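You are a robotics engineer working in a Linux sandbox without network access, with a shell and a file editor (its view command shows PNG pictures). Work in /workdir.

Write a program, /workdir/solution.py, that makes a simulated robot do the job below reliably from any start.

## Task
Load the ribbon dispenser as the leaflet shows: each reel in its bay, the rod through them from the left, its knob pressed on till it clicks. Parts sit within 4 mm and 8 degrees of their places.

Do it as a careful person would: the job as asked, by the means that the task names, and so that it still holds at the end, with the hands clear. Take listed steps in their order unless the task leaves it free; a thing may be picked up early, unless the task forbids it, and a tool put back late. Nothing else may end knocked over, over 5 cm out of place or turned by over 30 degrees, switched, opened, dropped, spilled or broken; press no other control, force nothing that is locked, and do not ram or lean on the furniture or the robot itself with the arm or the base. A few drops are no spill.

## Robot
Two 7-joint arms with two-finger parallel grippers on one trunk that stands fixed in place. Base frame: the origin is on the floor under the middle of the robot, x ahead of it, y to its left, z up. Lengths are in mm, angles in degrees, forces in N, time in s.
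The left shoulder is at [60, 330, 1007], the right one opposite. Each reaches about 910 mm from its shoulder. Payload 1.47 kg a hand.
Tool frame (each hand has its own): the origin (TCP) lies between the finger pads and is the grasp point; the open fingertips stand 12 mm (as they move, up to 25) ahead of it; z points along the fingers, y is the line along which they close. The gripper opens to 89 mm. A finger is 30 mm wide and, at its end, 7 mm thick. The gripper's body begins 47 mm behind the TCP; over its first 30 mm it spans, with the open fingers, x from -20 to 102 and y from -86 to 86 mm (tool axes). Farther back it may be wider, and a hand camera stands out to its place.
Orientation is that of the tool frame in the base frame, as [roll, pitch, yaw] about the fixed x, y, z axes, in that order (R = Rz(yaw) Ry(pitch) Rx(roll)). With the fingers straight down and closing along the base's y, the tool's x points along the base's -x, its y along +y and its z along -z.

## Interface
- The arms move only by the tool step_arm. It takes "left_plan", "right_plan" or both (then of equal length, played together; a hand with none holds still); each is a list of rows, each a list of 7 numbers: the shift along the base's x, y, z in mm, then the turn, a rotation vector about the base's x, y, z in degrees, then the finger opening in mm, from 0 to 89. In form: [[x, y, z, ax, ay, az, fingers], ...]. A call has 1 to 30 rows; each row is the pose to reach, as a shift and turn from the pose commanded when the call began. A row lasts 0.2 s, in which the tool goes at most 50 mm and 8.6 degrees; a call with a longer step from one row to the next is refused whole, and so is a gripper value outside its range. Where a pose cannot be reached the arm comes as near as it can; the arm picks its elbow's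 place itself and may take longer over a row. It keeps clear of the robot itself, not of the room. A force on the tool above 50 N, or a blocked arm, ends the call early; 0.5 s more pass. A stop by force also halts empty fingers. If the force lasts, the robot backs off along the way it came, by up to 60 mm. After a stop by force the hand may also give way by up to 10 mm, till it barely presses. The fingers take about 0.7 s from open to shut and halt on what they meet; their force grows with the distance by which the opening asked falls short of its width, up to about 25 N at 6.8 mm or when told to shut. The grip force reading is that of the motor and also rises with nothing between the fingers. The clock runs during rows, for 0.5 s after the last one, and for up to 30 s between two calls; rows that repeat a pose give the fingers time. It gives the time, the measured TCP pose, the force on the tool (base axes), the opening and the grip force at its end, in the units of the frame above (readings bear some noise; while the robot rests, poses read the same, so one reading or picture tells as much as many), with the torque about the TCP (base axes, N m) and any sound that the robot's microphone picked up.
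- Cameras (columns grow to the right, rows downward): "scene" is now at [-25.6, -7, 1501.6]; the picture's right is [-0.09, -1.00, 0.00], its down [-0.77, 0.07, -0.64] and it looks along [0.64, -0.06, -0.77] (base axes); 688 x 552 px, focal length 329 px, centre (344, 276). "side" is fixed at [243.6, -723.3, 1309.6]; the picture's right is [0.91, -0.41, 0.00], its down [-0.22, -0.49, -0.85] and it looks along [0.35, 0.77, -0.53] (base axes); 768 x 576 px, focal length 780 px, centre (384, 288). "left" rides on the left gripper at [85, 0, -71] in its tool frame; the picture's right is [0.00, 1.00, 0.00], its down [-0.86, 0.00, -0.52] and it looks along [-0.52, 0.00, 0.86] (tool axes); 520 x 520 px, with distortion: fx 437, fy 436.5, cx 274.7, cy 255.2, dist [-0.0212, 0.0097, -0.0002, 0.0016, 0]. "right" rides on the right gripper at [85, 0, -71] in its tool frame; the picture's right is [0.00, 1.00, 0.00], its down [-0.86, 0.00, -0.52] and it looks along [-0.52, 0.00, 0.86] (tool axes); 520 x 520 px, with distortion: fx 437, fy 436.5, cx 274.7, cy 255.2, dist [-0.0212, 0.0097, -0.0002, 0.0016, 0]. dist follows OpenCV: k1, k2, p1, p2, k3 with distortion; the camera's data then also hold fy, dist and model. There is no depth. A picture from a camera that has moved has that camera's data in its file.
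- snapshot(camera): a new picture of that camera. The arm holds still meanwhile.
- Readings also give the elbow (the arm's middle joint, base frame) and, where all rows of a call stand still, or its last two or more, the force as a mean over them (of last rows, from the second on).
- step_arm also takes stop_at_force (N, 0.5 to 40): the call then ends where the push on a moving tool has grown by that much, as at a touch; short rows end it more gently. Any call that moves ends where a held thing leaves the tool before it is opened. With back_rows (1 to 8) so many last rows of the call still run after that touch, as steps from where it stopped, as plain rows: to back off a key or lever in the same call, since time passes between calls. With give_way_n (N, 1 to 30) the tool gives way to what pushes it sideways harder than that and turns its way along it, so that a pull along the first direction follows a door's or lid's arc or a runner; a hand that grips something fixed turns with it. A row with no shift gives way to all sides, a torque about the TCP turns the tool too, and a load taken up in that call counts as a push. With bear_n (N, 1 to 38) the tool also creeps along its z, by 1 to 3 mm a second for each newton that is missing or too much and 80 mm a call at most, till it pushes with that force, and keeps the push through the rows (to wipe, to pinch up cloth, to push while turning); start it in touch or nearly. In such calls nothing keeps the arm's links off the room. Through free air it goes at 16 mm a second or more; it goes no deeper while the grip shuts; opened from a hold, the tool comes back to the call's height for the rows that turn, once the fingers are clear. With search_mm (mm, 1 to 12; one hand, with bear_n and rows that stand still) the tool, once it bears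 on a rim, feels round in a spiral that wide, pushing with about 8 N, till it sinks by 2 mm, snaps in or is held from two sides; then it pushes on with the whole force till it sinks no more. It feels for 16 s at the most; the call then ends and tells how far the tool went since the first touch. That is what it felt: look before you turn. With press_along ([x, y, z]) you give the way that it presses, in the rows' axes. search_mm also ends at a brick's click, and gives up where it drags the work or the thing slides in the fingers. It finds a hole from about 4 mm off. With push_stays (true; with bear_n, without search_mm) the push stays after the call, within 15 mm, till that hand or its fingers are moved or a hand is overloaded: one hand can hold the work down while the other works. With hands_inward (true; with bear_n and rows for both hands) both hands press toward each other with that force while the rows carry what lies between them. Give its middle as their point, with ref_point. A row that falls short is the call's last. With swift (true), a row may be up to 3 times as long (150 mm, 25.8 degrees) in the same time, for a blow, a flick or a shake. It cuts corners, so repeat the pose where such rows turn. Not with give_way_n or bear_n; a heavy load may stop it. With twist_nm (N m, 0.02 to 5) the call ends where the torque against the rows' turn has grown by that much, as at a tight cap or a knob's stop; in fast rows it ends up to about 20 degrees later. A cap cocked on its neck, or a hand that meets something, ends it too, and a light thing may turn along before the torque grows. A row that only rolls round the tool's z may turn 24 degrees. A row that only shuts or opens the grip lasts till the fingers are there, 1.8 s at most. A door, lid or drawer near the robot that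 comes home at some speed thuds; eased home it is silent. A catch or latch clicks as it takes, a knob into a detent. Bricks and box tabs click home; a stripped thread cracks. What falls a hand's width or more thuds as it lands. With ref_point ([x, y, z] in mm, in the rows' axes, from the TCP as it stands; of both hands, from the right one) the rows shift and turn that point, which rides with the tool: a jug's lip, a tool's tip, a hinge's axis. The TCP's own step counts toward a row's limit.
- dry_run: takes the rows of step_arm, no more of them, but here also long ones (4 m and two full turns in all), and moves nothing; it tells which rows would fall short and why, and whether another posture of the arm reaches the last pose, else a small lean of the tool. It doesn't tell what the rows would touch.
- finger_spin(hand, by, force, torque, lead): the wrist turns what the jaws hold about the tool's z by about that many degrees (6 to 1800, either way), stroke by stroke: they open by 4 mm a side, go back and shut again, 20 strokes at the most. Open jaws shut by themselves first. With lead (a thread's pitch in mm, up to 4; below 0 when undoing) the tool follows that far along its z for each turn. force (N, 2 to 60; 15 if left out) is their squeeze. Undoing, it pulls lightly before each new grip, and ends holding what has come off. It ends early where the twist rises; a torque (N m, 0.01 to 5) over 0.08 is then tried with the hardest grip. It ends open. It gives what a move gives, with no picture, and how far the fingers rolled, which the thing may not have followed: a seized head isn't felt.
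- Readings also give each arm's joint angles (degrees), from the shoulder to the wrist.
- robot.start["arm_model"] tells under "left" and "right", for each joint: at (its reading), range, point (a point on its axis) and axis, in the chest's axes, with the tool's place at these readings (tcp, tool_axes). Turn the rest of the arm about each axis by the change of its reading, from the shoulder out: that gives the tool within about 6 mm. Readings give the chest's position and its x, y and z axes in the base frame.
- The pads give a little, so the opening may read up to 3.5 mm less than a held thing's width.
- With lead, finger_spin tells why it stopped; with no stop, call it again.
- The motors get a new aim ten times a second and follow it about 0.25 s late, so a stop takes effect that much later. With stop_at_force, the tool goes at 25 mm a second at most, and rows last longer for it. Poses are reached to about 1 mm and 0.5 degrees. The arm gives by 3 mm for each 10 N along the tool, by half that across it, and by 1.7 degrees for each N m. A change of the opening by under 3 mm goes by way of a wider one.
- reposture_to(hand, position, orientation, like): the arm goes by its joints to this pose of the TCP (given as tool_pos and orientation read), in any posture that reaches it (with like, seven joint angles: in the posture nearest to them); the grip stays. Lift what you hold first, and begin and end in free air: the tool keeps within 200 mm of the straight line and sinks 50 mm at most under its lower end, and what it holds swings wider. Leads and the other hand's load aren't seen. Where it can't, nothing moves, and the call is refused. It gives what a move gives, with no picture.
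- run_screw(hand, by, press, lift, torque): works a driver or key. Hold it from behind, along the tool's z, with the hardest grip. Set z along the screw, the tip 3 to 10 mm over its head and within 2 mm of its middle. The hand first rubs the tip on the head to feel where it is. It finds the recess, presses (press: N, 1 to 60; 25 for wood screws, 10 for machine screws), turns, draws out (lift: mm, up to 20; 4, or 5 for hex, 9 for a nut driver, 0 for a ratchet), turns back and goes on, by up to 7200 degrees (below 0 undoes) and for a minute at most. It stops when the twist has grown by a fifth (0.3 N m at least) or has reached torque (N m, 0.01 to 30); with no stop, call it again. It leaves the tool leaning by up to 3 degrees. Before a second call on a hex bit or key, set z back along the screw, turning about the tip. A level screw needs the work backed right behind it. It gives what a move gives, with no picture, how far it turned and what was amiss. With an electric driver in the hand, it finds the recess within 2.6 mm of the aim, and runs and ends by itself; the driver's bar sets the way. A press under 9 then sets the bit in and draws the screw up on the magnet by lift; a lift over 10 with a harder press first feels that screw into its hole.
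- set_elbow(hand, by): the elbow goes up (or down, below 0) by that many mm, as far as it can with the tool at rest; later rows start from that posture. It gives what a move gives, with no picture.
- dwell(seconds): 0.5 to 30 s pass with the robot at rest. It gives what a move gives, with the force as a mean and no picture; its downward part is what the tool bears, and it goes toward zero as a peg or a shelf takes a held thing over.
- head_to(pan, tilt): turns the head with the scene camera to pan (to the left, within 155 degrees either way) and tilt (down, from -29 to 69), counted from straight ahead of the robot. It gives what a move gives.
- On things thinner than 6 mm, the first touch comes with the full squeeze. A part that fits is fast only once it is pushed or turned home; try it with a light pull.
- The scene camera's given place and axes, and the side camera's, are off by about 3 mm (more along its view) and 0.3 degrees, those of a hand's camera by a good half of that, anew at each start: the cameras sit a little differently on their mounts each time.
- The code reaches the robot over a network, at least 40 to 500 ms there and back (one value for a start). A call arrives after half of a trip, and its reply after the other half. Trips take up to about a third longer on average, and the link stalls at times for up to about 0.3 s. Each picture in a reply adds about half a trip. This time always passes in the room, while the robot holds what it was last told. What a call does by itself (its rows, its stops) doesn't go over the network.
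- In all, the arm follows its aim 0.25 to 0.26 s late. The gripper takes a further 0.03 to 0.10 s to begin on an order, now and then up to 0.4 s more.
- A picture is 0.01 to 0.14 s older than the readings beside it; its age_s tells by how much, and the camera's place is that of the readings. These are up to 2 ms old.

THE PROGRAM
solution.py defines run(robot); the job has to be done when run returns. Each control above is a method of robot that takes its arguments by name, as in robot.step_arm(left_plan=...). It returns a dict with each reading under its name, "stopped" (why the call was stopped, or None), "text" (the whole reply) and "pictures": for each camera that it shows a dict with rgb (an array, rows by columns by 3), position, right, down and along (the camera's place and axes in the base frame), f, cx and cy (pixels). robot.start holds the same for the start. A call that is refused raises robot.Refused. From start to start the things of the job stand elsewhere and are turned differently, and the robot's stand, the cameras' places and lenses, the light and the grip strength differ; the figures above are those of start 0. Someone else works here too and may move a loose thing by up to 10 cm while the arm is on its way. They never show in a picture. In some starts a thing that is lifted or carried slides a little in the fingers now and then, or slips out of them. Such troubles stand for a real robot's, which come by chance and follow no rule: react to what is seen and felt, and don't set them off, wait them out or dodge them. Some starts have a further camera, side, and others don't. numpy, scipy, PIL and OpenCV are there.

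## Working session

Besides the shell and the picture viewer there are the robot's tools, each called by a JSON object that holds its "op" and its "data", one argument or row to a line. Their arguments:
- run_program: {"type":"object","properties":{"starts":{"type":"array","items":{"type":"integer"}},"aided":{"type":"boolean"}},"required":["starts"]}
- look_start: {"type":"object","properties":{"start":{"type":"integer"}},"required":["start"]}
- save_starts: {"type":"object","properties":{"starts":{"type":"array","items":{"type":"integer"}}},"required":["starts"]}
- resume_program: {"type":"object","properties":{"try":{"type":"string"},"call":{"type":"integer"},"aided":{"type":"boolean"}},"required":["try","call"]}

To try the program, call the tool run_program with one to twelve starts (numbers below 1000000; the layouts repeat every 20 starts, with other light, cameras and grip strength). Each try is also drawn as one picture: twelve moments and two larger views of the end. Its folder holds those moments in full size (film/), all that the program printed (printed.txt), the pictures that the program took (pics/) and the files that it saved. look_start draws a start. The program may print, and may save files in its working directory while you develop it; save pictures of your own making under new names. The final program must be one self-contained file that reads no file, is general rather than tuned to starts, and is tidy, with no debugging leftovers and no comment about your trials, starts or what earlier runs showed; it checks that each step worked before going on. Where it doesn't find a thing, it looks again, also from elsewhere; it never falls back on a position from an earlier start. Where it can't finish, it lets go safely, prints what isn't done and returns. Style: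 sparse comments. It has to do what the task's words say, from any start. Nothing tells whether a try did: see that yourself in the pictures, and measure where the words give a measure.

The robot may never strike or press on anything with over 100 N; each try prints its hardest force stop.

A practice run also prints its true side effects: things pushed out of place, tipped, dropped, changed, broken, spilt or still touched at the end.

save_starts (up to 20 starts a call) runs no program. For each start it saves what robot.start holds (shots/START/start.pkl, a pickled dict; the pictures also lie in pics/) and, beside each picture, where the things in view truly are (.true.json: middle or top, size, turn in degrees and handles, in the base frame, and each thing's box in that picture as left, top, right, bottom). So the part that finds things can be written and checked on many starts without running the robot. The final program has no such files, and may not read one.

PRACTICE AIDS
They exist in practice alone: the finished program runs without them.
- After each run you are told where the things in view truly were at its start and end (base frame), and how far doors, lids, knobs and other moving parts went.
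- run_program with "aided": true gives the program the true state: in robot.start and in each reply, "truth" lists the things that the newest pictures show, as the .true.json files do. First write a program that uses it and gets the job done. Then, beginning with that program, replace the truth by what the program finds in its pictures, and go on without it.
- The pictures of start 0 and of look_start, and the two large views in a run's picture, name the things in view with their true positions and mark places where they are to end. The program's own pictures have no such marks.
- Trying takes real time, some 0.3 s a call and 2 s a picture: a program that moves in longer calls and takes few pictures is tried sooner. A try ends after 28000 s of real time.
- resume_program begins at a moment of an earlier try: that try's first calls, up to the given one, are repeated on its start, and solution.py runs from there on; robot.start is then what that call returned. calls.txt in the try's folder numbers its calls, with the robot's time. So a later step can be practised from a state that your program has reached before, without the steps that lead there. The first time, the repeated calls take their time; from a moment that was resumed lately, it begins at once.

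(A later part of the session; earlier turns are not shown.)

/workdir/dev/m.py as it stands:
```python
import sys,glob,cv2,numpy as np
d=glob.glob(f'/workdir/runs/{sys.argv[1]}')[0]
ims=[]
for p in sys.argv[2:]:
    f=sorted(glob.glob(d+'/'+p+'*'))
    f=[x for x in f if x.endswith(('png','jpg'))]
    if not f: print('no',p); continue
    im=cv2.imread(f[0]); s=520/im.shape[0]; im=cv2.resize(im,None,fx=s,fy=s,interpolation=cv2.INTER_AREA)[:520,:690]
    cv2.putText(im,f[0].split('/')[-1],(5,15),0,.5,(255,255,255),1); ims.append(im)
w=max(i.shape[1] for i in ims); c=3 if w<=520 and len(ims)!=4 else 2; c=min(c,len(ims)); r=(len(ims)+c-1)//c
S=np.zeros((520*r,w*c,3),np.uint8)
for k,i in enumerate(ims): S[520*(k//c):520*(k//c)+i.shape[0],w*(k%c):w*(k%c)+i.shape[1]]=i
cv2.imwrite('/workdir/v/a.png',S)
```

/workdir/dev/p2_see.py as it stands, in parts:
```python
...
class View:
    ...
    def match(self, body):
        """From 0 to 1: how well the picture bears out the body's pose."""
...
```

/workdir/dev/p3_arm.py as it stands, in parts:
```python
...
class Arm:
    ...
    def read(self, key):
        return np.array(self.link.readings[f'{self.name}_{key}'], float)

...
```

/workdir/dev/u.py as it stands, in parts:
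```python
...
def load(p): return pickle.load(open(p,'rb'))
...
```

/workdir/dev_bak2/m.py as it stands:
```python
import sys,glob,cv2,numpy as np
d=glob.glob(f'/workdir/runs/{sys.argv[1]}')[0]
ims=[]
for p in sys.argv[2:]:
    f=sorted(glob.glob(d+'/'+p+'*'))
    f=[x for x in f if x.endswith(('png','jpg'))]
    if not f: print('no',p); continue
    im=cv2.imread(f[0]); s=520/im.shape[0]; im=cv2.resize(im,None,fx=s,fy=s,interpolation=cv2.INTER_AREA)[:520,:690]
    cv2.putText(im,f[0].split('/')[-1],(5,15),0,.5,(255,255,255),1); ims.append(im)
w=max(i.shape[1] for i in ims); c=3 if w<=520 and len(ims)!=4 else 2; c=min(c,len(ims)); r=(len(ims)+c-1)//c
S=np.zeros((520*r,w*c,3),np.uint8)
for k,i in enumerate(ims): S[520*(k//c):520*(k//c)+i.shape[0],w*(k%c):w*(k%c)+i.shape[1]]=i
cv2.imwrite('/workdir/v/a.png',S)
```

View /workdir/v/a.png

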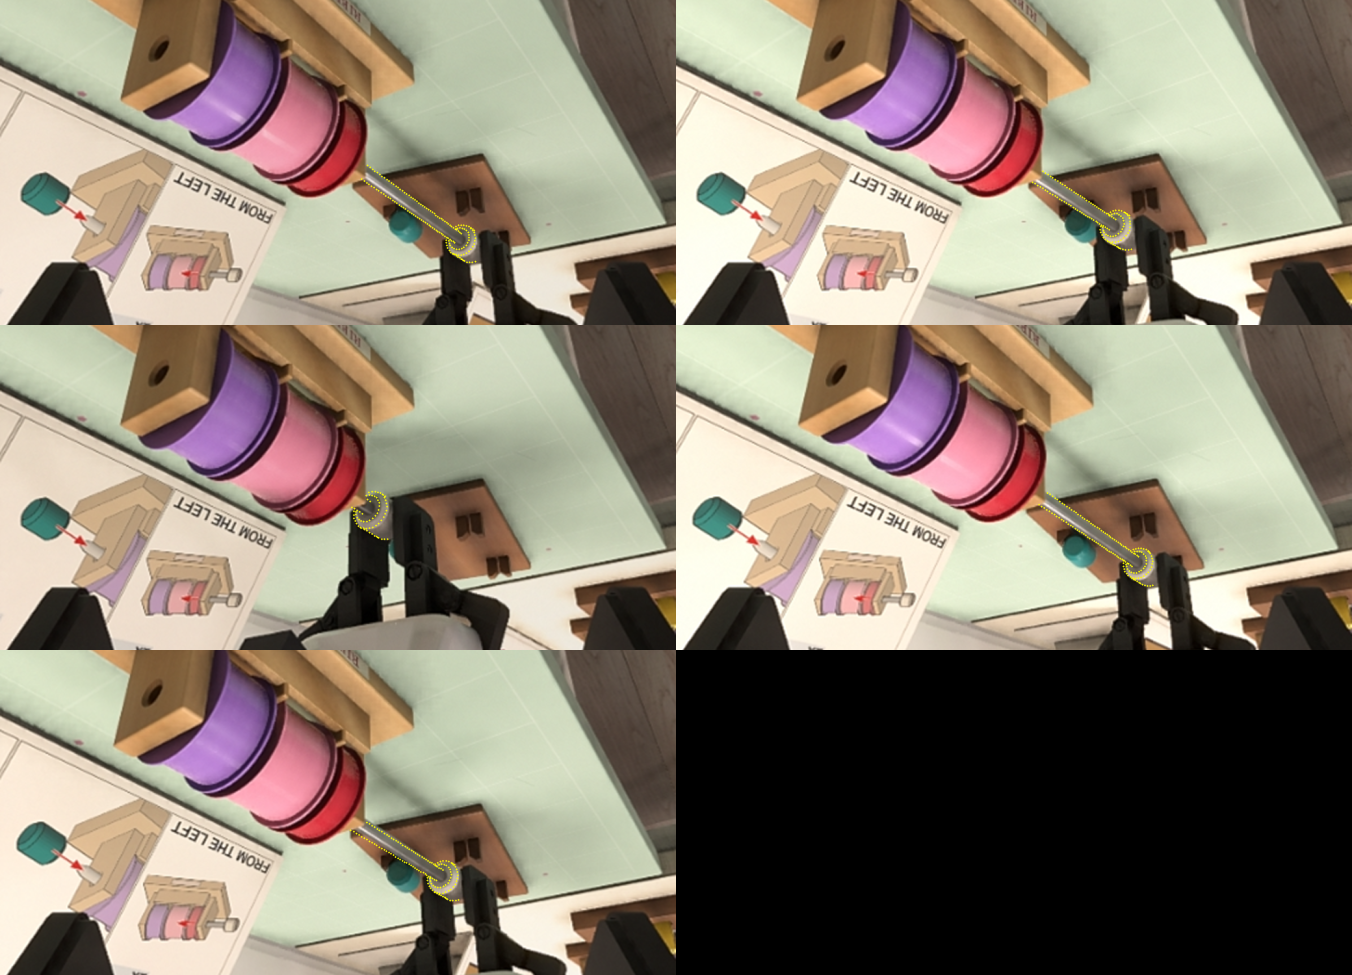

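```bash
cd /workdir; grep -E "^  (291|364) " runs/013_start4/log.txt | cut -c100-400; grep -E "^ *(291|293) " runs/013_start4/calls.txt | cut -c1-300; python - <<'E'
import json,glob
for r in ('013_start4',):
  for c in (272,279,283,288,353,357,360,423):
    try: d=json.load(open(f'runs/{r}/read{c:03d}.json'))
    except FileNotFoundError: print(c,'none'); continue
    x=d['read']; print(c,x['left_tool_pos'],x['left_orientation'],x['left_mean force'],x['left_moment'],x['left_gripper_force'],[(t['name'][-4:],t['centre'],t['tilt']) for t in d['truth'] if 'reel' in t['name'] or 'dispenser rod' in t['name']])
E
for s in 2 3 6 7 10 11 16; do awk '/^rod rod/{f=1} f&&/^  /&&/left n/&&/\] 6 ->/{printf "%s%s%s z%s | ", $(NF-9),$(NF-8),$(NF-7),$(NF-11)} /^verify.*rod/{if(f)exit}' runs/013_start$s/log.txt | cut -c1-200; echo; done
```

```text
.1, 0.5] gap 22.1 J [  8  93 -63] stopped in row 7 (left hand): the force on the tool changed by as much as was asked; the commanded pose now lies on the row's line, as far along as the tool got {'stopped in row 7 (left hand)': "the force on the tool changed by as much as was asked; the commanded pos
-0.7, 2.7] gap 21.6 J [  4  94 -65] stopped in row 6 (left hand): the force on the tool changed by as much as was asked; the commanded pose now lies on the row's line, as far along as the tool got {'stopped in row 6 (left hand)': "the force on the tool changed by as much as was asked; the commanded p
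291 653.3 s step_arm
293 655.6 s step_arm
272 [616.5, 215.6, 808.8] [-179.9, 1.1, -90.4] [-0.17, 0.01, -0.47] [0.03, 0.0, 0.02] 27.8 [('reel', [617.0, 29.0, 788.0], 90), ('reel', [617.0, -1.0, 788.0], 90), ('reel', [618.0, -35.0, 789.0], 90), (' rod', [616.0, 143.0, 790.0], 91)]
279 [616.8, 184.2, 808.1] [-179.8, -0.5, -90.2] [0.57, 0.01, 0.21] [-0.06, 0.0, 0.08] 27.9 [('reel', [617.0, 29.0, 788.0], 90), ('reel', [617.0, -1.0, 788.0], 90), ('reel', [618.0, -35.0, 789.0], 90), (' rod', [617.0, 111.0, 791.0], 90)]
283 [618.5, 144.0, 807.2] [179.7, -0.6, -90.7] [-0.07, -0.14, 0.29] [-0.04, 0.01, 0.0] 27.7 [('reel', [617.0, 28.0, 790.0], 90), ('reel', [617.0, -3.0, 790.0], 86), ('reel', [618.0, -36.0, 789.0], 90), (' rod', [618.0, 70.0, 791.0], 89)]
288 [617.5, 102.8, 809.6] [-179.9, -0.3, -90.3] [0.08, 0.09, -1.46] [0.11, 0.0, -0.02] 28.0 [('reel', [617.0, 28.0, 791.0], 90), ('reel', [617.0, -2.0, 791.0], 91), ('reel', [617.0, -37.0, 791.0], 90), (' rod', [617.0, 29.0, 793.0], 89)]
353 [615.7, 183.5, 805.3] [-179.9, -0.9, -90.0] [1.02, 0.18, -0.22] [0.0, -0.04, 0.16] 27.8 [('reel', [617.0, 30.0, 789.0], 90), ('reel', [617.0, -1.0, 789.0], 90), ('reel', [617.0, -35.0, 789.0], 90), (' rod', [616.0, 112.0, 791.0], 89)]
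357 [615.9, 140.6, 805.8] [-179.9, -0.8, -90.1] [0.79, 0.25, -0.54] [0.02, -0.02, 0.09] 28.0 [('reel', [616.0, 28.0, 790.0], 90), ('reel', [617.0, -3.0, 790.0], 85), ('reel', [617.0, -35.0, 789.0], 90), (' rod', [616.0, 69.0, 791.0], 89)]
360 [615.9, 100.5, 806.4] [-179.9, -0.8, -90.2] [0.46, -0.13, 0.4] [0.01, 0.0, 0.02] 27.6 [('reel', [616.0, 29.0, 790.0], 89), ('reel', [616.0, -1.0, 790.0], 91), ('reel', [616.0, -36.0, 791.0], 89), (' rod', [616.0, 29.0, 792.0], 89)]
423 [613.2, 183.9, 809.0] [179.8, -1.2, -89.5] [0.79, -0.38, 1.09] [-0.16, 0.0, 0.09] 28.2 [('reel', [616.0, 26.0, 788.0], 90), ('reel', [616.0, -4.0, 788.0], 90), ('reel', [617.0, -39.0, 788.0], 90), (' rod', [614.0, 111.0, 791.0], 90)]
[0.8,0.6,-0.3] z807.9] | [-0.6,1.2,1.0] z807.7] | [0.5,1.1,0.4] z808.4] | [-2.4,2.1,3.1] z808.7] | [-1.6,0.6,4.2] z808.7] | 

[-0.6,-0.4,0.6] z811.0] | [0.2,1.0,-0.1] z810.7] | [-0.6,0.2,0.3] z810.7] | [0.3,1.0,0.1] z810.8] | [-0.7,0.9,-0.3] z811.0] | 

[0.1,0.1,-0.1] z809.0] | [1.0,0.4,0.0] z808.5] | [0.5,1.0,0.3] z808.4] | [-1.0,0.1,-0.7] z808.7] | [-1.1,0.4,1.0] z808.7] | 

[0.1,0.1,-0.6] z811.7] | [-1.4,-0.3,0.2] z809.9] | [1.3,0.9,1.0] z810.9] | [0.4,1.2,0.8] z811.2] | [0.5,1.8,3.4] z811.3] | 

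[1.3,1.6,-0.5] z809.9] | [-0.2,0.3,0.1] z808.4] | [-0.2,0.0,0.8] z808.7] | [-0.5,0.3,-1.3] z809.2] | [-0.4,0.3,0.4] z808.9] | 

[0.3,0.2,0.1] z812.3] | [0.1,0.2,0.0] z811.5] | [0.2,-0.1,-0.2] z811.3] | [-4.1,1.4,2.0] z810.9] | [-3.7,3.4,2.2] z811.1] | 

[0.7,0.3,-1.1] z807.2] | [0.7,0.2,0.7] z806.9] | [0.3,0.9,0.9] z807.2] | [2.7,0.8,0.9] z807.6] | [1.9,1.0,-0.4] z807.7] | 
```

```bash
cd /workdir; cat > dev/t15.py <<'E'
import glob,re,json,numpy as np
from scipy.spatial.transform import Rotation as Ro
np.set_printoptions(precision=2,suppress=True)
A=[]
for d in sorted(glob.glob('/workdir/runs/01[23]_*')):
    L=open(d+'/log.txt').read().splitlines()
    for i,l in enumerate(L):
        m=re.match(r'rod rod \[(.*?)\] yaw (\S+) pitch (\S+).*\(\[(\S+), (\S+), (\S+)\], \S+, (\d+)\)',l)
        if m:
            p=np.array(m[1].split(),float); y,t=np.radians([float(m[2]),float(m[3])]); a=np.array([np.cos(y)*np.cos(t),np.sin(y)*np.cos(t),np.sin(t)])
            s=[x for x in L[i-3:i] if x.startswith('track stand')][-1]; n=re.match(r'track stand \[(.*?)\].*\(\[(\S+), (\S+), ',s)
            A.append(np.r_[p+63.25*a-[float(m[k]) for k in(4,5,6)],float(m[3])-(90-int(m[7])),np.array(n[1].split(),float)[:2]-[float(n[2]),float(n[3])]])
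A=np.array(A); print(len(A),'rod mid xyz, pitch, stand xy: mean',A.mean(0),'sd',A.std(0))
E
python dev/t15.py; awk '{ if ($0 ~ /^  /) c=$1 } (c>=248 && c<=258)' runs/013_start6/log.txt | grep -v "^  " | cut -c1-150;  awk '{ if ($0 ~ /^  /) c=$1 } (c>=20 && c<=34)' runs/013_start15/log.txt | grep -v "^  " | cut -c1-150;  awk '{ if ($0 ~ /^  /) c=$1 } (c>=76 && c<=91)' runs/013_start4/log.txt | cut -c1-160 | grep -v "snapshot\|stand"; python dev/m.py 013_start4 o087*pick o08[0-9]*search_red
```

```text
22 rod mid xyz, pitch, stand xy: mean [-0.09  0.62  0.08 -0.1  -0.14 -0.16] sd [0.54 0.81 0.92 0.63 0.38 0.59]
track knob [ 551.82 -155.33  749.28] yaw 21.82 pitch 3.06 match [0.45]  ([551.0, -155.0, 751.0], 110.0, 90)
track knob [ 547.14 -156.74  743.9 ] yaw 24.75 pitch 5.97 match [0.03]  ([598.0, -134.0, 751.0], 122.0, 90)
search knob [ 598.02 -133.88  751.26] yaw 31.70 pitch 2.46 match [0.53]  ([598.0, -134.0, 751.0], 122.0, 90)
TROUBLE the knob is not where it was
track stand [ 595.08 -156.04  740.  ] yaw 121.83 pitch -0.00 match [0.13]  ([580.0, -99.0, 774.0], 122.0, 0)
TROUBLE the stand is not where it was
track stand [ 589.49 -155.86  740.  ] yaw 121.39 pitch 0.00 match [0.17]  ([580.0, -99.0, 774.0], 122.0, 0)
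likeliest [0.55 0.46]
search stand [580.41 -98.83 740.  ] yaw 121.39 pitch -0.00 match [0.55]  ([580.0, -99.0, 774.0], 122.0, 0)
track stand [580.09 -99.49 740.  ] yaw 121.58 pitch 0.00 match [0.63]  ([580.0, -99.0, 774.0], 122.0, 0)
  76 187.7 right n20 [ 246.5  411.1 -128.7   -1.    -0.1   59.8   89. ]  -> [597.0, -21.7, 901.3] F [0.09, 0.05, -0.02] gap 88.4 J [  4  83 -98]  
track red reel [620.42 -44.28 791.37] yaw 117.21 pitch 6.20 match [0.07]  ([572.0, -94.0, 757.0], -68.0, 18)
search red reel [571.22 -92.81 757.33] yaw 75.99 pitch -71.87 match [0.67]  ([572.0, -94.0, 757.0], -68.0, 18)
  79 192.9 right n5 [-48.5 -45.1  -0.1   0.   -0.    0.1  89. ]  -> [549.8, -67.2, 902.7] F [-0.38, 0.0, -0.13] gap 88.4 J [  5 102 -99]  
track red reel [571.12 -92.89 757.86] yaw 76.97 pitch -71.61 match [0.67]  ([572.0, -94.0, 757.0], -68.0, 18)
track pink reel [ 563.04 -260.94  776.9 ] yaw -3.67 pitch -0.02 match [0.66]  ([563.0, -261.0, 777.0], 86.0, 90)
track purple reel [ 688.46 -268.41  778.01] yaw -3.48 pitch 0.58 match [0.68]  ([689.0, -269.0, 777.0], 86.0, 90)
  82 213.3 right n18 [-198.9 -363.5  128.1    0.9    0.   -59.8   89. ]  -> [349.8, -431.7, 1028.7] F [-0.21, 0.06, -0.04] gap 88.4 J [-16 137 -80]  
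  83 220.1 left n30 [ 224.9 -507.2 -180.7   -0.9   13.2  146.4   76. ]  -> [574.4, -77.2, 848.2] F [0.2, -0.2, -0.3] gap 75.8 J [ 28  80 120]  
  84 221.0 left n2 [ 0.  0.  0.  0.  0.  0. 76.]  -> [574.2, -77.0, 848.2] F [0.11, -0.11, -0.06] gap 75.8 J [ 29  80 120]  
  85 223.0 left n7 [  0.3  -0.1 -33.7   0.    0.    0.   76. ] 6 -> [574.5, -77.6, 816.8] F [-0.5, 1.3, 0.0] gap 75.8 J [ 30  81 121]  
track red reel [571.52 -92.65 757.41] yaw 77.24 pitch -71.46 match [0.65]  ([572.0, -94.0, 757.0], -68.0, 18)
pick red reel [571.41 -93.17 756.96] yaw 77.05 pitch -71.77 match [0.64 0.66]  ([572.0, -94.0, 757.0], -68.0, 18)
  88 226.1 left n3 [ -0.3  -2.8 -15.7  -0.1  -0.    0.   76. ]  -> [574.3, -80.1, 802.2] F [-0.04, -0.2, -0.21] gap 75.8 J [ 29  82 121]  
  89 228.9 left n9 [ -1.1  -5.2 -34.3   0.    0.    0.   76. ] 4 -> [573.8, -84.8, 767.1] F [0.0, 0.2, 0.7] gap 75.8 J [ 27  81 121] stopped in row 9 (left hand
  90 230.3 left n4 [ 1.3  7.6 48.1  0.1 -0.  -0.1 76. ]  -> [574.9, -77.5, 815.8] F [-0.28, 0.23, 0.27] gap 75.8 J [ 28  82 120]  
TROUBLE the fingers met something at the red reel
  91 231.5 left n3 [-0.1 -0.1  0.3 -0.   0.1  0.  76. ]  -> [574.9, -77.5, 815.5] F [-0.18, 0.06, 0.04] gap 75.8 J [ 28  82 120]  
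no o08[0-9]*search_red
```

```bash
cd /workdir; awk '{ if ($0 ~ /^  /) c=$1 } c>=463 && /^search rod/ {print c, $0}' runs/013_start4/log.txt | cut -c1-150; grep -h "^search rod" runs/01[23]_start{2,3,6,7,8,15,10,11}/log.txt | cut -c1-90 | awk '{print $NF, $(NF-1)}' | tr '\n' ' '; grep -ho "^search \(rod\|knob\).*match \[[^]]*\]" runs/01[23]_*/log.txt | awk '{print $2,$NF}' | sort | tr '\n' ' ';  f=$(ls runs/013_start4 | grep search_rod | tail -1); python dev/m.py 013_start4 $f $(cd runs/013_start8; echo none)
```

```text
500 search rod [765.7   63.88 732.78] yaw -94.06 pitch 4.32 match [0.5]  ([542.0, 0.0, 8.0], -102.0, 93)
560 search rod [761.02 147.66 738.65] yaw -85.05 pitch -4.80 match [0.51]  ([542.0, 0.0, 8.0], -102.0, 93)
563 search rod [754.15 149.97 742.19] yaw -90.97 pitch 2.74 match [0.45]  ([542.0, 0.0, 8.0], -102.0, 93)
613 search rod [ 773.45 -166.04  724.32] yaw 99.52 pitch 10.22 match [0.52]  ([542.0, 0.0, 8.0], -102.0, 93)
766. 210.0, 766. 273.0, 766. 273.0, 76 211.0, 76 211.0, 76 196.0, 76 211.0, 766 212.0, 76 211.0, 755 159.0, 76 192.0, 767 197.0, 766. 158.0, 766. 158.0, 766. 178.0, 766. 178.0, knob [0.52] knob [0.53] knob [0.57] knob [0.57] knob [0.63] knob [0.63] knob [0.64] knob [0.64] knob [0.65] knob [0.65] knob [0.65] knob [0.67] knob [0.67] knob [0.67] knob [0.67] knob [0.68] knob [0.68] knob [0.68] knob [0.69] knob [0.69] knob [0.69] knob [0.69] knob [0.6] knob [0.7] rod [0.45] rod [0.51] rod [0.52] rod [0.5] rod [0.71] rod [0.72] rod [0.73] rod [0.74] rod [0.74] rod [0.74] rod [0.75] rod [0.76] rod [0.76] rod [0.76] rod [0.76] rod [0.76] rod [0.77] rod [0.77] rod [0.77] rod [0.77] rod [0.77] rod [0.77] rod [0.77] rod [0.77] rod [0.78] rod [0.78] rod [0.78] no none
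```

View /workdir/v/a.png

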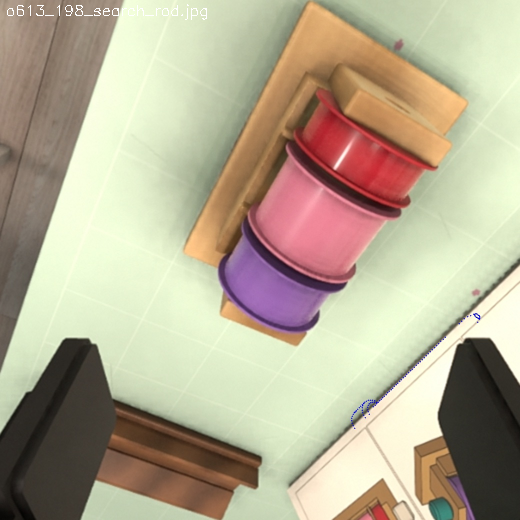

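```bash
cd /workdir && cp -r dev dev_bak3 && wc -l dev/p*.py && cat dev/p1_geom.py
```

```text
   48 dev/p0_dev.py
  302 dev/p1_geom.py
  292 dev/p2_see.py
  190 dev/p3_arm.py
  700 dev/p4_job.py
 1532 total
"""Loads the ribbon dispenser: three reels into their bays, the rod from the left, then the knob."""
import collections
import contextlib
import functools
import itertools

import cv2
import numpy as np
from scipy.spatial import ConvexHull
from scipy.spatial.transform import Rotation

X, Y, Z = np.eye(3)
TABLE, CELL = 740.0, 4
GRID = np.arange(330, 900, CELL), np.arange(-600, 500, CELL)

# The stand's x runs from its left wall to its right one; the x of a round part is its axis.
WALL, HOLE, SEAT = 54.5, 52.0, 49.5
REEL, KNOB, SHAFT = 27.0, 11.0, 4.0
SHOULDER, TIP = 12.0, 138.5


class Trouble(Exception):
    pass


def turn(v):
    return cv2.Rodrigues(np.radians(np.asarray(v, float)))[0]


def angles(R):
    return Rotation.from_matrix(R).as_rotvec(degrees=True)


def wrap(a):
    return (a + 180) % 360 - 180


def size(v):
    return np.linalg.norm(v, axis=-1)


def unit(v):
    return v / (size(v)[..., None] + 1e-9)


def heading(v):
    return np.degrees(np.arctan2(v[1], v[0]))


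def between(a, b):
    return np.degrees(np.arctan2(size(np.cross(a, b)), a @ b))


def swing(a, b):
    """The least rotation that takes direction a to direction b."""
    return turn(unit(np.cross(a, b)) * between(a, b))


def lattice(*ranges):
    return np.stack(np.meshgrid(*ranges, indexing='ij'), -1).reshape(-1, len(ranges))


CELLS = lattice(*GRID, [TABLE])


class Pose:
    def __init__(self, p=(0, 0, 0), R=np.eye(3)):
        self.p, self.R = np.array(p, float), np.array(R, float)

    def __matmul__(self, other):
        if isinstance(other, Pose):
            return Pose(self @ other.p, self.R @ other.R)
        return np.asarray(other, float) @ self.R.T + self.p

    def __add__(self, shift):
        return Pose(self.p + shift, self.R)

    def inv(self):
        return Pose(-self.p @ self.R, self.R.T)

    def nudged(self, step):
        return Pose(self.p + step[:3], turn(step[3:]) @ self.R)

    def step_to(self, other):
        return np.r_[other.p - self.p, angles(other.R @ self.R.T)]

    def near(self, other, mm, degrees):
        step = self.step_to(other)
        return size(step[:3]) < mm and size(step[3:]) < degrees

    @property
    def axis(self):
        return self.R[:, 0]

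    @property
    def yaw(self):
        return heading(self.axis)


def cell(points):
    return tuple(np.searchsorted(GRID[i][:-1], points[..., i] - CELL / 2) for i in (0, 1))


def flat(p, yaw):
    return Pose(p, turn(yaw * Z))


class Shape:
    """Convex solids, with points along the edges that a camera can see on them."""

    def __init__(self, step=2.0):
        self.step = step
        self.solids, self.cones = [], []
        self.points = self.tangents = self.corners = self.skin = self.moat = np.zeros((0, 3))

    def add(self, points, tangents):
        self.points = np.r_[self.points, points]
        self.tangents = np.r_[self.tangents, np.broadcast_to(tangents, points.shape)]

    def spread(self, a, b):
        n = max(1, int(size(b - a) / self.step + 0.3))
        return a + np.outer((np.arange(n) + 0.5) / n, b - a)

    def line(self, a, b):
        a, b = np.array(a, float), np.array(b, float)
        self.add(self.spread(a, b), unit(b - a))

    def ring(self, x, r, z=0.0, n=None):
        n = n or int(6.3 * r / self.step) + 6
        t = np.arange(n) * 2 * np.pi / n
        c, s = np.cos(t), np.sin(t)
        return np.c_[np.full(n, x), r * c, z + r * s], np.c_[0 * t, -s, c]

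    def solid(self, corners):
        self.solids.append(np.unique(ConvexHull(corners).equations.round(5), axis=0))
        self.corners = np.r_[self.corners, corners]

    def prism(self, x0, x1, outline, edges=True):
        a, b = (np.c_[np.full(len(outline), x), outline] for x in (x0, x1))
        self.solid(np.r_[a, b])
        for i in range(len(outline) if edges else 0):
            for p, q in ((a[i - 1], a[i]), (b[i - 1], b[i]), (a[i], b[i])):
                if max(p[2], q[2]) > 0:
                    self.line(p, q)

    def box(self, x0, x1, y0, y1, z0, z1, edges=True):
        self.prism(x0, x1, [(y0, z0), (y1, z0), (y1, z1), (y0, z1)], edges)

    def lathe(self, profile, rings):
        self.solid(np.vstack([self.ring(x, r, n=20)[0] for x, r in profile]))
        self.cones += list(zip(profile, profile[1:]))
        for i in rings:
            self.add(*self.ring(*profile[i]))

    def edges(self, eye):
        """Fixed edges, and the outlines of round surfaces as seen from eye."""
        points, tangents = [self.points], [self.tangents]
        for (x0, r0), (x1, r1) in self.cones:
            c = (r0 + (eye[0] - x0) * (r1 - r0) / (x1 - x0)) / (size(eye[1:]) + 1e-9)
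            if abs(c) < 1:
                for t in np.arctan2(eye[2], eye[1]) + np.array([-1, 1]) * np.arccos(c):
                    out = np.array([0, np.cos(t), np.sin(t)])
                    a, b = x0 * X + r0 * out, x1 * X + r1 * out
                    points.append(self.spread(a, b))
                    tangents.append(np.broadcast_to(unit(b - a), points[-1].shape))
        return np.vstack(points), np.vstack(tangents)

    def hides(self, eye, points, grow=-0.25):
        hidden = np.zeros(len(points), bool)
        for planes in self.solids:
            start = planes[:, :3] @ eye + planes[:, 3] - grow
            rate = (points - eye) @ planes[:, :3].T + 1e-9
            t = -start / rate
            hidden |= np.where(rate < 0, t, 0).max(1) < np.where(rate > 0, t, 1).min(1)
        return hidden

    def distance(self, points):
        return min((points @ s[:, :3].T + s[:, 3]).max(1).min() for s in self.solids)


class Body:
    """A thing of the job; one that is held or loaded rides with its carrier."""

    level, half, tilt, sure, berth, height = False, 11.0, 10, 0.42, 0.0, 50.0

    def __init__(self, name, step):
        self.name, self.shape = name, Shape(step)
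        self.local, self.carrier, self.by_ends = None, None, False

    @property
    def pose(self):
        return self.carrier.pose @ self.local if self.carrier else self.local

    @pose.setter
    def pose(self, pose):
        self.local = self.carrier.pose.inv() @ pose if self.carrier else pose

    @property
    def held(self):
        return bool(self.carrier) and (not isinstance(self.carrier, Body) or self.carrier.held)

    @property
    def width(self):
        return round(2 * (self.half if self.by_ends else self.radius))

    def ride(self, carrier):
        pose, self.carrier = self.pose, carrier
        self.pose = pose

    def drop(self):
        x, y, z = self.pose.p
        self.pose = flat((x, y, TABLE if self.level else min(z, TABLE + HOLE)), self.pose.yaw)


class Stand(Body):
    level, radius, middle, sure, height, tint = True, 45.0, 25.0, 0.35, 75.0, (0.21, -0.33, 0.09, 0.13)

    def __init__(self):
        super().__init__('stand', 2.5)
        s = self.shape
        s.box(-68, 68, -42, 42, 0, 13)
        for side, divider in ((-1, -23.3), (1, 15.35)):
            s.box(side * 44.5, side * WALL, -19.8, 19.8, 13, 67.7)
            rail = [(9.2, 13), (30, 13), (30, 35.3), (26.1, 35.3), (9.2, 21.1)]
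            s.prism(-44.4, 44.4, np.array(rail) * (side, 1))
            s.box(divider - 1.4, divider + 1.4, -30, 30, 13, 41.7)
            for x in (44.5, WALL):
                s.add(*s.ring(side * x, 5.8, HOLE))
        self.foot = lattice(np.linspace(-68, 68, 9), np.linspace(-42, 42, 5), [0])
        s.skin = np.r_[lattice(np.linspace(-62, 62, 9), [-36, 36], [11]),
                       lattice([-51, 51], [-14, 0, 14], [25, 66])]

    def lies(self):
        return [(turn(yaw * Z), [0.0]) for yaw in range(0, 360, 6)]


class Leaflet(Body):
    level, radius, middle, berth, tint = True, 130.0, 130.0, 11.0, (0.04, -0.08, 0.07, 0.08)

    def __init__(self):
        super().__init__('leaflet', 8.0)
        s = self.shape
        s.prism(-210, 210, [(0, 0), (143, 265), (195, 265), (195, 0)], edges=False)
        face = [(-209, 0, 1), (-209, 143, 265), (209, 143, 265), (209, 0, 1)]
        for i in range(4):
            s.line(face[i - 1], face[i])
        s.skin = np.array([(x, 143 * t, 265 * t) for x, t in lattice(np.linspace(-195, 195, 9), [0.04, 0.45, 0.95])])


class Reel(Body):
    radius, middle, sunk, berth, height = REEL, 35.0, 17.0, 1.2, 74.0

    def __init__(self, name, width, bay, tint):
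        super().__init__(name, 2.5)
        self.half, self.place, self.tint = width / 2, Pose((bay, 0, SEAT)), tint
        s, inner = self.shape, self.half - 1.5
        for side in (-1, 1):
            s.lathe(sorted([(side * self.half, REEL), (side * inner, REEL)]), [0, 1])
            for r in (5.7, 8.8, 16):
                s.add(*s.ring(side * self.half, r))
        s.lathe([(-inner, 24.2), (inner, 24.2)], [0, 1])
        s.skin = np.vstack([s.ring(x * inner, 22, n=12)[0] for x in (-1, 0, 1)])

    def lies(self):
        rolling = [(turn(yaw * Z), [27, 38, 50]) for yaw in range(0, 180, 10)]
        leaning = [(turn(yaw * Z) @ turn(pitch * Y), [30, 48, 66, 84])
                   for yaw in range(0, 360, 20) for pitch in (25, 55)]
        return rolling + leaning + [(turn(90 * Y), self.half + np.array([0, 12, 24, 42, 66]))]


class Rod(Body):
    radius, middle, sunk, tint, tilt = KNOB, 22.0, 1.5, (0.03, -0.05, 0.06, 0.08), 20
    place = Pose((-WALL - SHOULDER, 0, HOLE - 0.5))

    def __init__(self):
        super().__init__('rod', 2.5)
        s = self.shape
        s.lathe([(-12, 7.8), (-9.3, KNOB), (9.3, KNOB), (SHOULDER, 7.8)], [0, 1, 2, 3])
        s.lathe([(SHOULDER, SHAFT), (TIP - 6.4, SHAFT), (TIP, 1.8)], [])
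        s.add(*s.ring(TIP, 1.8, n=16))
        s.skin = np.r_[s.ring(-6, 7, n=6)[0], s.ring(6, 7, n=6)[0], np.outer(np.linspace(20, 130, 12), X)]
        s.moat = np.r_[lattice(np.linspace(25, 125, 6), [-9, 9], [0]), lattice([-6, 6], [-16, 16], [0])]

    def lies(self):
        slopes = ((1.5, [12, 26, 51]), (-14, [12]), (12, [36]))
        return [(turn(yaw * Z) @ turn(pitch * Y), heights) for yaw in range(0, 360, 3) for pitch, heights in slopes]


class Knob(Body):
    """Its hole opens toward its x."""

    radius, middle, sunk, tint = KNOB, 20.0, 6.0, (-0.68, -0.03, 0.2, 0.1)
    place = flat((WALL + 13.5, 0, HOLE - 0.7), 180)

    def __init__(self):
        super().__init__('knob', 1.5)
        s = self.shape
        s.lathe([(-12, 8.1), (-9.1, KNOB), (9.1, KNOB), (12, 8.1)], [0, 1, 2, 3])
        s.skin = np.r_[s.ring(-8, 8.5, n=8)[0], s.ring(8, 8.5, n=8)[0]]

    def lies(self):
        return [(turn(yaw * Z), [11, 23, 51]) for yaw in range(0, 180, 15)] + [(turn(90 * Y), [12, 22])]
```

```bash
cd /workdir && cat dev/p2_see.py
```

```text
from p1_geom import *  #IMPORT


class Camera:
    """How a camera is off its given place, and its colour cast; till these are measured, it is rough."""

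    def __init__(self, rough=False):
        self.error, self.tinge, self.rough = Pose(), np.zeros(2), rough


class View:
    """One picture, with the means to find and measure bodies in it."""

    def __init__(self, picture, camera, given, bodies, hands):
        self.camera, self.given, self.bodies, self.hands = camera, given, bodies, hands
        self.f = np.array([picture['f'], picture.get('fy', picture['f'])], float)
        self.c = np.array([picture['cx'], picture['cy']], float)
        rgb = np.asarray(picture['rgb'], np.float32)
        self.extent = np.array(rgb.shape[1::-1])
        if 'dist' in picture:
            K = np.r_[np.c_[np.diag(self.f), self.c], [Z]]
            maps = cv2.initUndistortRectifyMap(K, np.array(picture['dist'], float), None, K,
                                               rgb.shape[1::-1], cv2.CV_32FC1)
            rgb = cv2.remap(rgb, *maps, cv2.INTER_CUBIC, borderMode=cv2.BORDER_REPLICATE).clip(0, 255)
        self.rgb = rgb  #DEV
        self.light = cv2.GaussianBlur((rgb / 255) ** 2.2, (0, 0), 0.7)
        log = np.log(cv2.GaussianBlur(rgb, (0, 0), 0.9) + 10)
        self.chroma, self.bright = log[..., ::2] - log[..., 1:2] - camera.tinge, log.mean(2)
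        self.colours = {}

    @property
    def pose(self):
        return self.given @ self.camera.error

    def project(self, points):
        q = self.pose.inv() @ points
        return q[..., :2] / np.maximum(q[..., 2:], 1) * self.f + self.c

    def cast(self, pixel, z):
        pose = self.pose
        ray = pose.R @ np.r_[(pixel - self.c) / self.f, 1]
        return pose.p + ray * (z - pose.p[2]) / min(ray[2], -0.05)

    def scale(self, point):
        return self.f[0] / max((self.pose.inv() @ point)[2], 50)

    def sample(self, image, uv):
        u, v = np.clip(np.round(uv), 0, self.extent - 1).astype(int).T
        return image[v, u]

    def shows(self, points, *but):
        eye, uv = self.pose.p, self.project(points)
        seen = ((uv > 5) & (uv < self.extent - 6)).all(1)
        covers = [(b.shape, b.pose, -0.25) for b in self.bodies if b.local and b not in but]
        for shape, pose, grow in covers + [(shape, pose, 1.5) for shape, pose in self.hands]:
            back = pose.inv()
            seen[seen] = ~shape.hides(back @ eye, back @ points[seen], grow)
        return seen

    def probe(self, image, body, points):
        points = body.pose @ points
        return self.sample(image, self.project(points[self.shows(points, body)]))

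    def outline(self, body, pose, alone=False):
        """The body's edge points that should show, their pixels and their normals in the picture."""
        eye = pose.inv() @ self.pose.p
        points, tangents = body.shape.edges(eye)
        seen = ~body.shape.hides(eye, points)
        if not alone:
            seen[seen] = self.shows(pose @ points[seen], body)
        points, ahead = pose @ points[seen], pose @ (points + 0.1 * tangents)[seen]
        uv = self.project(points)
        return points, uv, unit(self.project(ahead) - uv)[:, ::-1] * (-1, 1)

    def edges(self, uv, normal, reach):
        """How far along each normal the four clearest edges lie, and how clear they are."""
        offsets = np.arange(-reach - 1.5, reach + 1.6, 0.5)
        profile = 0
        for aside in (-1.5, 0, 1.5):
            at = (uv + aside * normal[:, ::-1] * (-1, 1))[:, None] + offsets[:, None] * normal[:, None]
            at = at.astype(np.float32)
            profile += cv2.remap(self.light, at[..., 0], at[..., 1], cv2.INTER_CUBIC,
                                 borderMode=cv2.BORDER_REPLICATE)
        slope = size(profile[:, 2:] - profile[:, :-2])
        before, here, after = slope[:, :-2], slope[:, 1:-1], slope[:, 2:]
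        contrast = here / (size(profile[:, 2:-2]) + 0.1)
        clear = np.where((here >= before) & (here > after), contrast / (contrast + 0.08), 0)
        exact = offsets[2:-2] + 0.25 * np.clip((before - after) / (before - 2 * here + after - 1e-9), -1, 1)
        best = np.argsort(-clear, 1)[:, :4]
        return np.take_along_axis(exact, best, 1), np.take_along_axis(clear, best, 1)

    def colour(self, tint):
        """How like a tint each pixel is: log red/green, log blue/green, and the spread of both."""
        if tint not in self.colours:
            like = np.clip(2 - size((self.chroma - tint[:2]) / tint[2:]), 0, 1)
            if size(tint[:2]) < 0.2:
                like *= np.clip((self.bright - np.percentile(self.bright, 80) + 0.9) * 2, 0, 1)
            self.colours[tint] = like.astype(np.float32)
        return self.colours[tint]

    def table(self, near):
        """The pixels that have the colour of the table top round a point."""
        cells = lattice(*[np.arange(-120, 121, 6)] * 2, [0]) + (*near[:2], TABLE)
        chroma = self.sample(self.chroma, self.project(cells[self.shows(cells)]))
        if len(chroma) < 50:
            raise Trouble('the table does not show')
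        greenest = chroma[chroma[:, 0] <= np.percentile(chroma[:, 0], 40)]
        return size((self.chroma - np.median(greenest, 0)) / (0.08, 0.12)) < 1

    def vacancy(self, target):
        """A test for points near target: do they keep clear of all that shows and has no model?"""
        table = self.table(target.pose.p)
        known = [b for b in self.bodies if b is target or b.local and (b.level or b.carrier)]

        def bare(points):
            uv = self.project(points)
            free = self.sample(table, uv) | ((uv < 0) | (uv > self.extent)).any(1)
            for shape, pose in [(b.shape, b.pose) for b in known] + self.hands:
                free[~free] = shape.hides(pose.inv() @ self.pose.p, pose.inv() @ points[~free], 3)
            return free

        def vacant(points):
            for share in (0, 0.5, 1):
                points = points[~bare(points - share * np.outer(points[:, 2] - TABLE, Z))]
            return len(points) < 3
        return vacant

    def match(self, body):
        """From 0 to 1: how well the picture bears out the body's pose."""
        _, uv, normal = self.outline(body, body.pose)
        skin, moat = (self.probe(self.colour(body.tint), body, points) for points in (body.shape.skin, body.shape.moat))
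        if len(uv) < 15:
            return 0.0
        offset, clear = self.edges(uv, normal, 2)
        tinted = min(1, 0.3 + 1.4 * (skin.sum() + 0.5) / (len(skin) + 1))
        apart = 1 - 0.5 * moat.sum() / (len(moat) + 1)
        return (clear * np.exp(-0.5 * offset ** 2)).max(1).mean() * tinted * apart

    def spots(self, body, near, within, most):
        """Places on the table where there is a patch of the body's colour and size."""
        family = [b for b in self.bodies if body in (b, b.carrier)]
        like, r = np.max([self.colour(b.tint) for b in family], 0), body.radius * self.scale(near)
        patch = cv2.GaussianBlur(like, (0, 0), 0.6 * r) - cv2.GaussianBlur(like, (0, 0), 1.5 * r)
        peaks = (patch > 0.06) & (patch >= cv2.dilate(patch, np.ones((int(r) * 2 + 1,) * 2)))
        v, u = np.nonzero(peaks)
        places = [self.cast(np.array([u[i], v[i]]), TABLE + body.middle) for i in np.argsort(-patch[v, u])]
        places = [p for p in places if size((p - near)[:2]) < within]
        return [p for p in places if self.shows(p[None] + 8 * Z, *family)[0]][:most]

    def evidence(self, body, blur):
        """Maps of edges in eight directions, and one of the body's colour."""
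        feature = np.dstack([self.bright, 1.5 * self.chroma]).astype(np.float32)
        gx, gy = (cv2.Sobel(feature, cv2.CV_32F, *d) / 8 for d in ((1, 0), (0, 1)))
        along = [size(gx * np.cos(t) + gy * np.sin(t)) for t in np.arange(8) * np.pi / 8]
        maps, kernel = [], np.ones((int(blur) * 2 + 1,) * 2)
        for i in range(8):
            edge = np.maximum(along[i] - along[i - 4], 0).astype(np.float32)
            maps.append(cv2.GaussianBlur(cv2.dilate(edge / (edge + 0.03), kernel), (0, 0), blur))
        return np.array(maps + [self.colour(body.tint)])

    def guesses(self, body, maps, spot, lies, span, step):
        """The best place round a spot for each way the body may lie."""
        camera, found = self.pose, []
        square = lattice(*[np.arange(-span, span + 0.1, step)] * 2, [0])
        for R, heights in lies:
            rise = body.middle if isinstance(body, Stand) else 0
            centres = [self.cast(self.project(spot), TABLE + h + rise) - rise * Z for h in heights]
            places = np.vstack([square + c for c in centres])
            pose = Pose(np.mean(centres, 0), R)
            points, _, normal = self.outline(body, pose, alone=True)
            skip = len(points) // 100 + 1
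            kind = np.round(np.arctan2(normal[::skip, 1], normal[::skip, 0]) * 8 / np.pi).astype(int) % 8
            n, m = len(kind), len(body.shape.skin)
            spokes = (np.r_[points[::skip], pose @ body.shape.skin] - pose.p) @ camera.R
            q = (camera.inv() @ places).astype(np.float32)[:, None] + spokes.astype(np.float32)
            u, v = (np.clip(q[..., i] / q[..., 2] * self.f[i] + self.c[i] + 0.5, 0, self.extent[i] - 1).astype(int)
                    for i in (0, 1))
            score = maps[np.r_[kind, [8] * m], v, u] @ np.r_[[1 / n] * n, [0.4 / m] * m]
            found.append((score.max(), Pose(places[score.argmax()], R)))
        return found

    def choose(self, body, guesses, reach, needed):
        before, best = body.local, (needed, None)
        for _, pose in sorted(guesses, key=lambda guess: -guess[0])[:6]:
            body.pose = pose
            fit([body], [self], (reach + 3, 4, 2))
            best = max(best, (self.match(body), body.local), key=lambda pair: pair[0])
        body.local = best[1] or before
        self.best = best[0]  #DEV
        return best[1] is not None

    def find(self, body, near, within, needed):
        step = 4.0 if body.level else 2.5
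        blur = max(1.0, 0.5 * step * self.scale(near))
        maps, guesses = self.evidence(body, blur), []
        for spot in self.spots(body, near, within, 6 if isinstance(body, Rod) else 2):
            guesses += self.guesses(body, maps, spot, body.lies(), 0.7 * body.radius, step)
        return self.choose(body, guesses, max(3, 2 * blur), needed)

    def find_near(self, body, rotations):
        middle = body.pose.p
        lies = [(R, middle[2] - TABLE + np.array([-5, 0, 5])) for R in rotations]
        guesses = self.guesses(body, self.evidence(body, 3), middle, lies, 16, 2)
        return self.choose(body, guesses, 6, body.sure)

    def hole(self, knob):
        """Above 0 if the end of the knob that faces the camera is the one with the hole."""
        eye = knob.pose.inv() @ self.pose.p
        inner, outer = (self.sample(self.bright, self.project(knob.pose @ knob.shape.ring(12 * np.sign(eye[0]), r)[0]))
                        for r in (2.5, 6.6))
        return np.median(outer) - np.median(inner) - 0.15

    def find_leaflet(self, leaflet, near):
        lies = [(turn(yaw * Z), [0.0]) for yaw in range(-105, -74, 3)]
        guesses = self.guesses(leaflet, self.evidence(leaflet, 1.5), near, lies, 220, 6)
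        return self.choose(leaflet, guesses, 3, 0.4)


def best_step(J, offsets, clear, prior, moved, reach):
    """Of many starting points, the step that lays the most model edges on picture edges."""
    n, k = J.shape
    outer = (J[:, :, None] * J[:, None]).reshape(n, -1)
    scatter = np.linalg.cholesky(np.linalg.inv(J.T @ J * k / n / (reach / 2) ** 2 + 4 * np.diag(prior)))
    steps = np.random.default_rng(0).normal(size=(60 if reach > 2 else 1, k)) @ scatter.T
    steps[0] = 0
    for width in np.geomspace(max(0.8, reach / 3), 0.7, 7):
        miss = (offsets - (steps @ J.T)[..., None]).astype(np.float32)
        like = clear * np.exp(-0.5 * (miss / np.float32(width)) ** 2)
        pick = like.argmax(2)[..., None]
        miss, weight = (np.take_along_axis(a, pick, 2)[..., 0] for a in (miss, like))
        stiffness = (weight @ outer).reshape(-1, k, k) + np.diag(prior)
        steps += np.linalg.solve(stiffness, ((weight * miss) @ J - prior * (moved + steps))[..., None])[..., 0]
    return steps[(weight.sum(1) - (moved + steps) ** 2 @ prior).argmax()]


def fit(bodies, views, reaches=(5, 3, 2), camera=None):
    """Moves the bodies, and the camera on its mount if one is given, till model and picture edges agree."""
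    n = 6 * len(bodies)
    rough = not camera and any(view.camera.rough for view in views)
    slack = [(20, 20, 4 if rough else 0.001, 0.001, 0.001, 20) if b.level else (10, 10, 10, 8, 8, 8) for b in bodies]
    for body in bodies:
        if body.level and not rough:
            body.drop()
    prior = 1 / np.r_[np.ravel(slack), [2.5] * 3 + [0.2] * 3 if camera else []] ** 2
    for reach in reaches:
        found = []
        for view, (i, body) in itertools.product(views, enumerate(bodies)):
            points, uv, normal = view.outline(body, body.pose)
            if len(uv):
                q, lean = view.pose.inv() @ points, normal * view.f
                pull = np.c_[lean, -(lean * q[:, :2]).sum(1) / q[:, 2]] / q[:, 2:]
                outer = pull @ view.pose.R.T
                J = np.zeros((len(uv), len(prior)))
                J[:, 6 * i:6 * i + 6] = np.c_[outer, np.radians(np.cross(points - body.pose.p, outer))]
                if view.camera is camera:
                    J[:, n:] = -np.c_[pull, np.radians(np.cross(q, pull))]
                found.append((J, *view.edges(uv, normal, reach)))
        if not found:
            return
        moved = np.r_[np.zeros(n), Pose().step_to(camera.error) if camera else []]
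        step = best_step(*map(np.vstack, zip(*found)), prior, moved, reach)
        for body, pose in [(b, b.pose.nudged(step[6 * i:6 * i + 6])) for i, b in enumerate(bodies)]:
            body.pose = pose
        if camera:
            camera.error = camera.error @ Pose().nudged(step[n:])


def fingertip(gap):
    return np.interp(gap, (0, 22, 54, 62, 75, 89), (24.5, 25, 22.2, 21, 17.5, 12))


def hand_boxes(gap):
    """The gripper as boxes in the tool frame; the first two are the ends of the fingers."""
    tip, y = fingertip(gap), gap / 2
    boxes = [(-15, 15, y, y + 7, tip - 22, tip), (-15, 15, y, y + 17, tip - 45, tip - 16),
             (-20, 20, y, y + 42, -80, tip - 45)]
    boxes = [(x0, x1, side * y0, side * y1, z0, z1) for x0, x1, y0, y1, z0, z1 in boxes for side in (1, -1)]
    return boxes + [(-40, 40, -50, 50, -110, -60), (-50, 50, -50, 50, -300, -100),
                    (-78, -40, -30, 30, -155, -95), (50, 102, -16, 16, -100, -55)]


def hand_shape(gap, parts):
    shape = Shape()
    for box in hand_boxes(gap)[:parts]:
        shape.box(*box, edges=False)
    return shape


@functools.lru_cache(None)
def hand_points(gap):
    return np.vstack([lattice(*[np.linspace(a, b, int(abs(b - a) / (6 if i < 2 else 20)) + 2)
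                                for a, b in np.reshape(box, (3, 2))]) for i, box in enumerate(hand_boxes(gap))])
```

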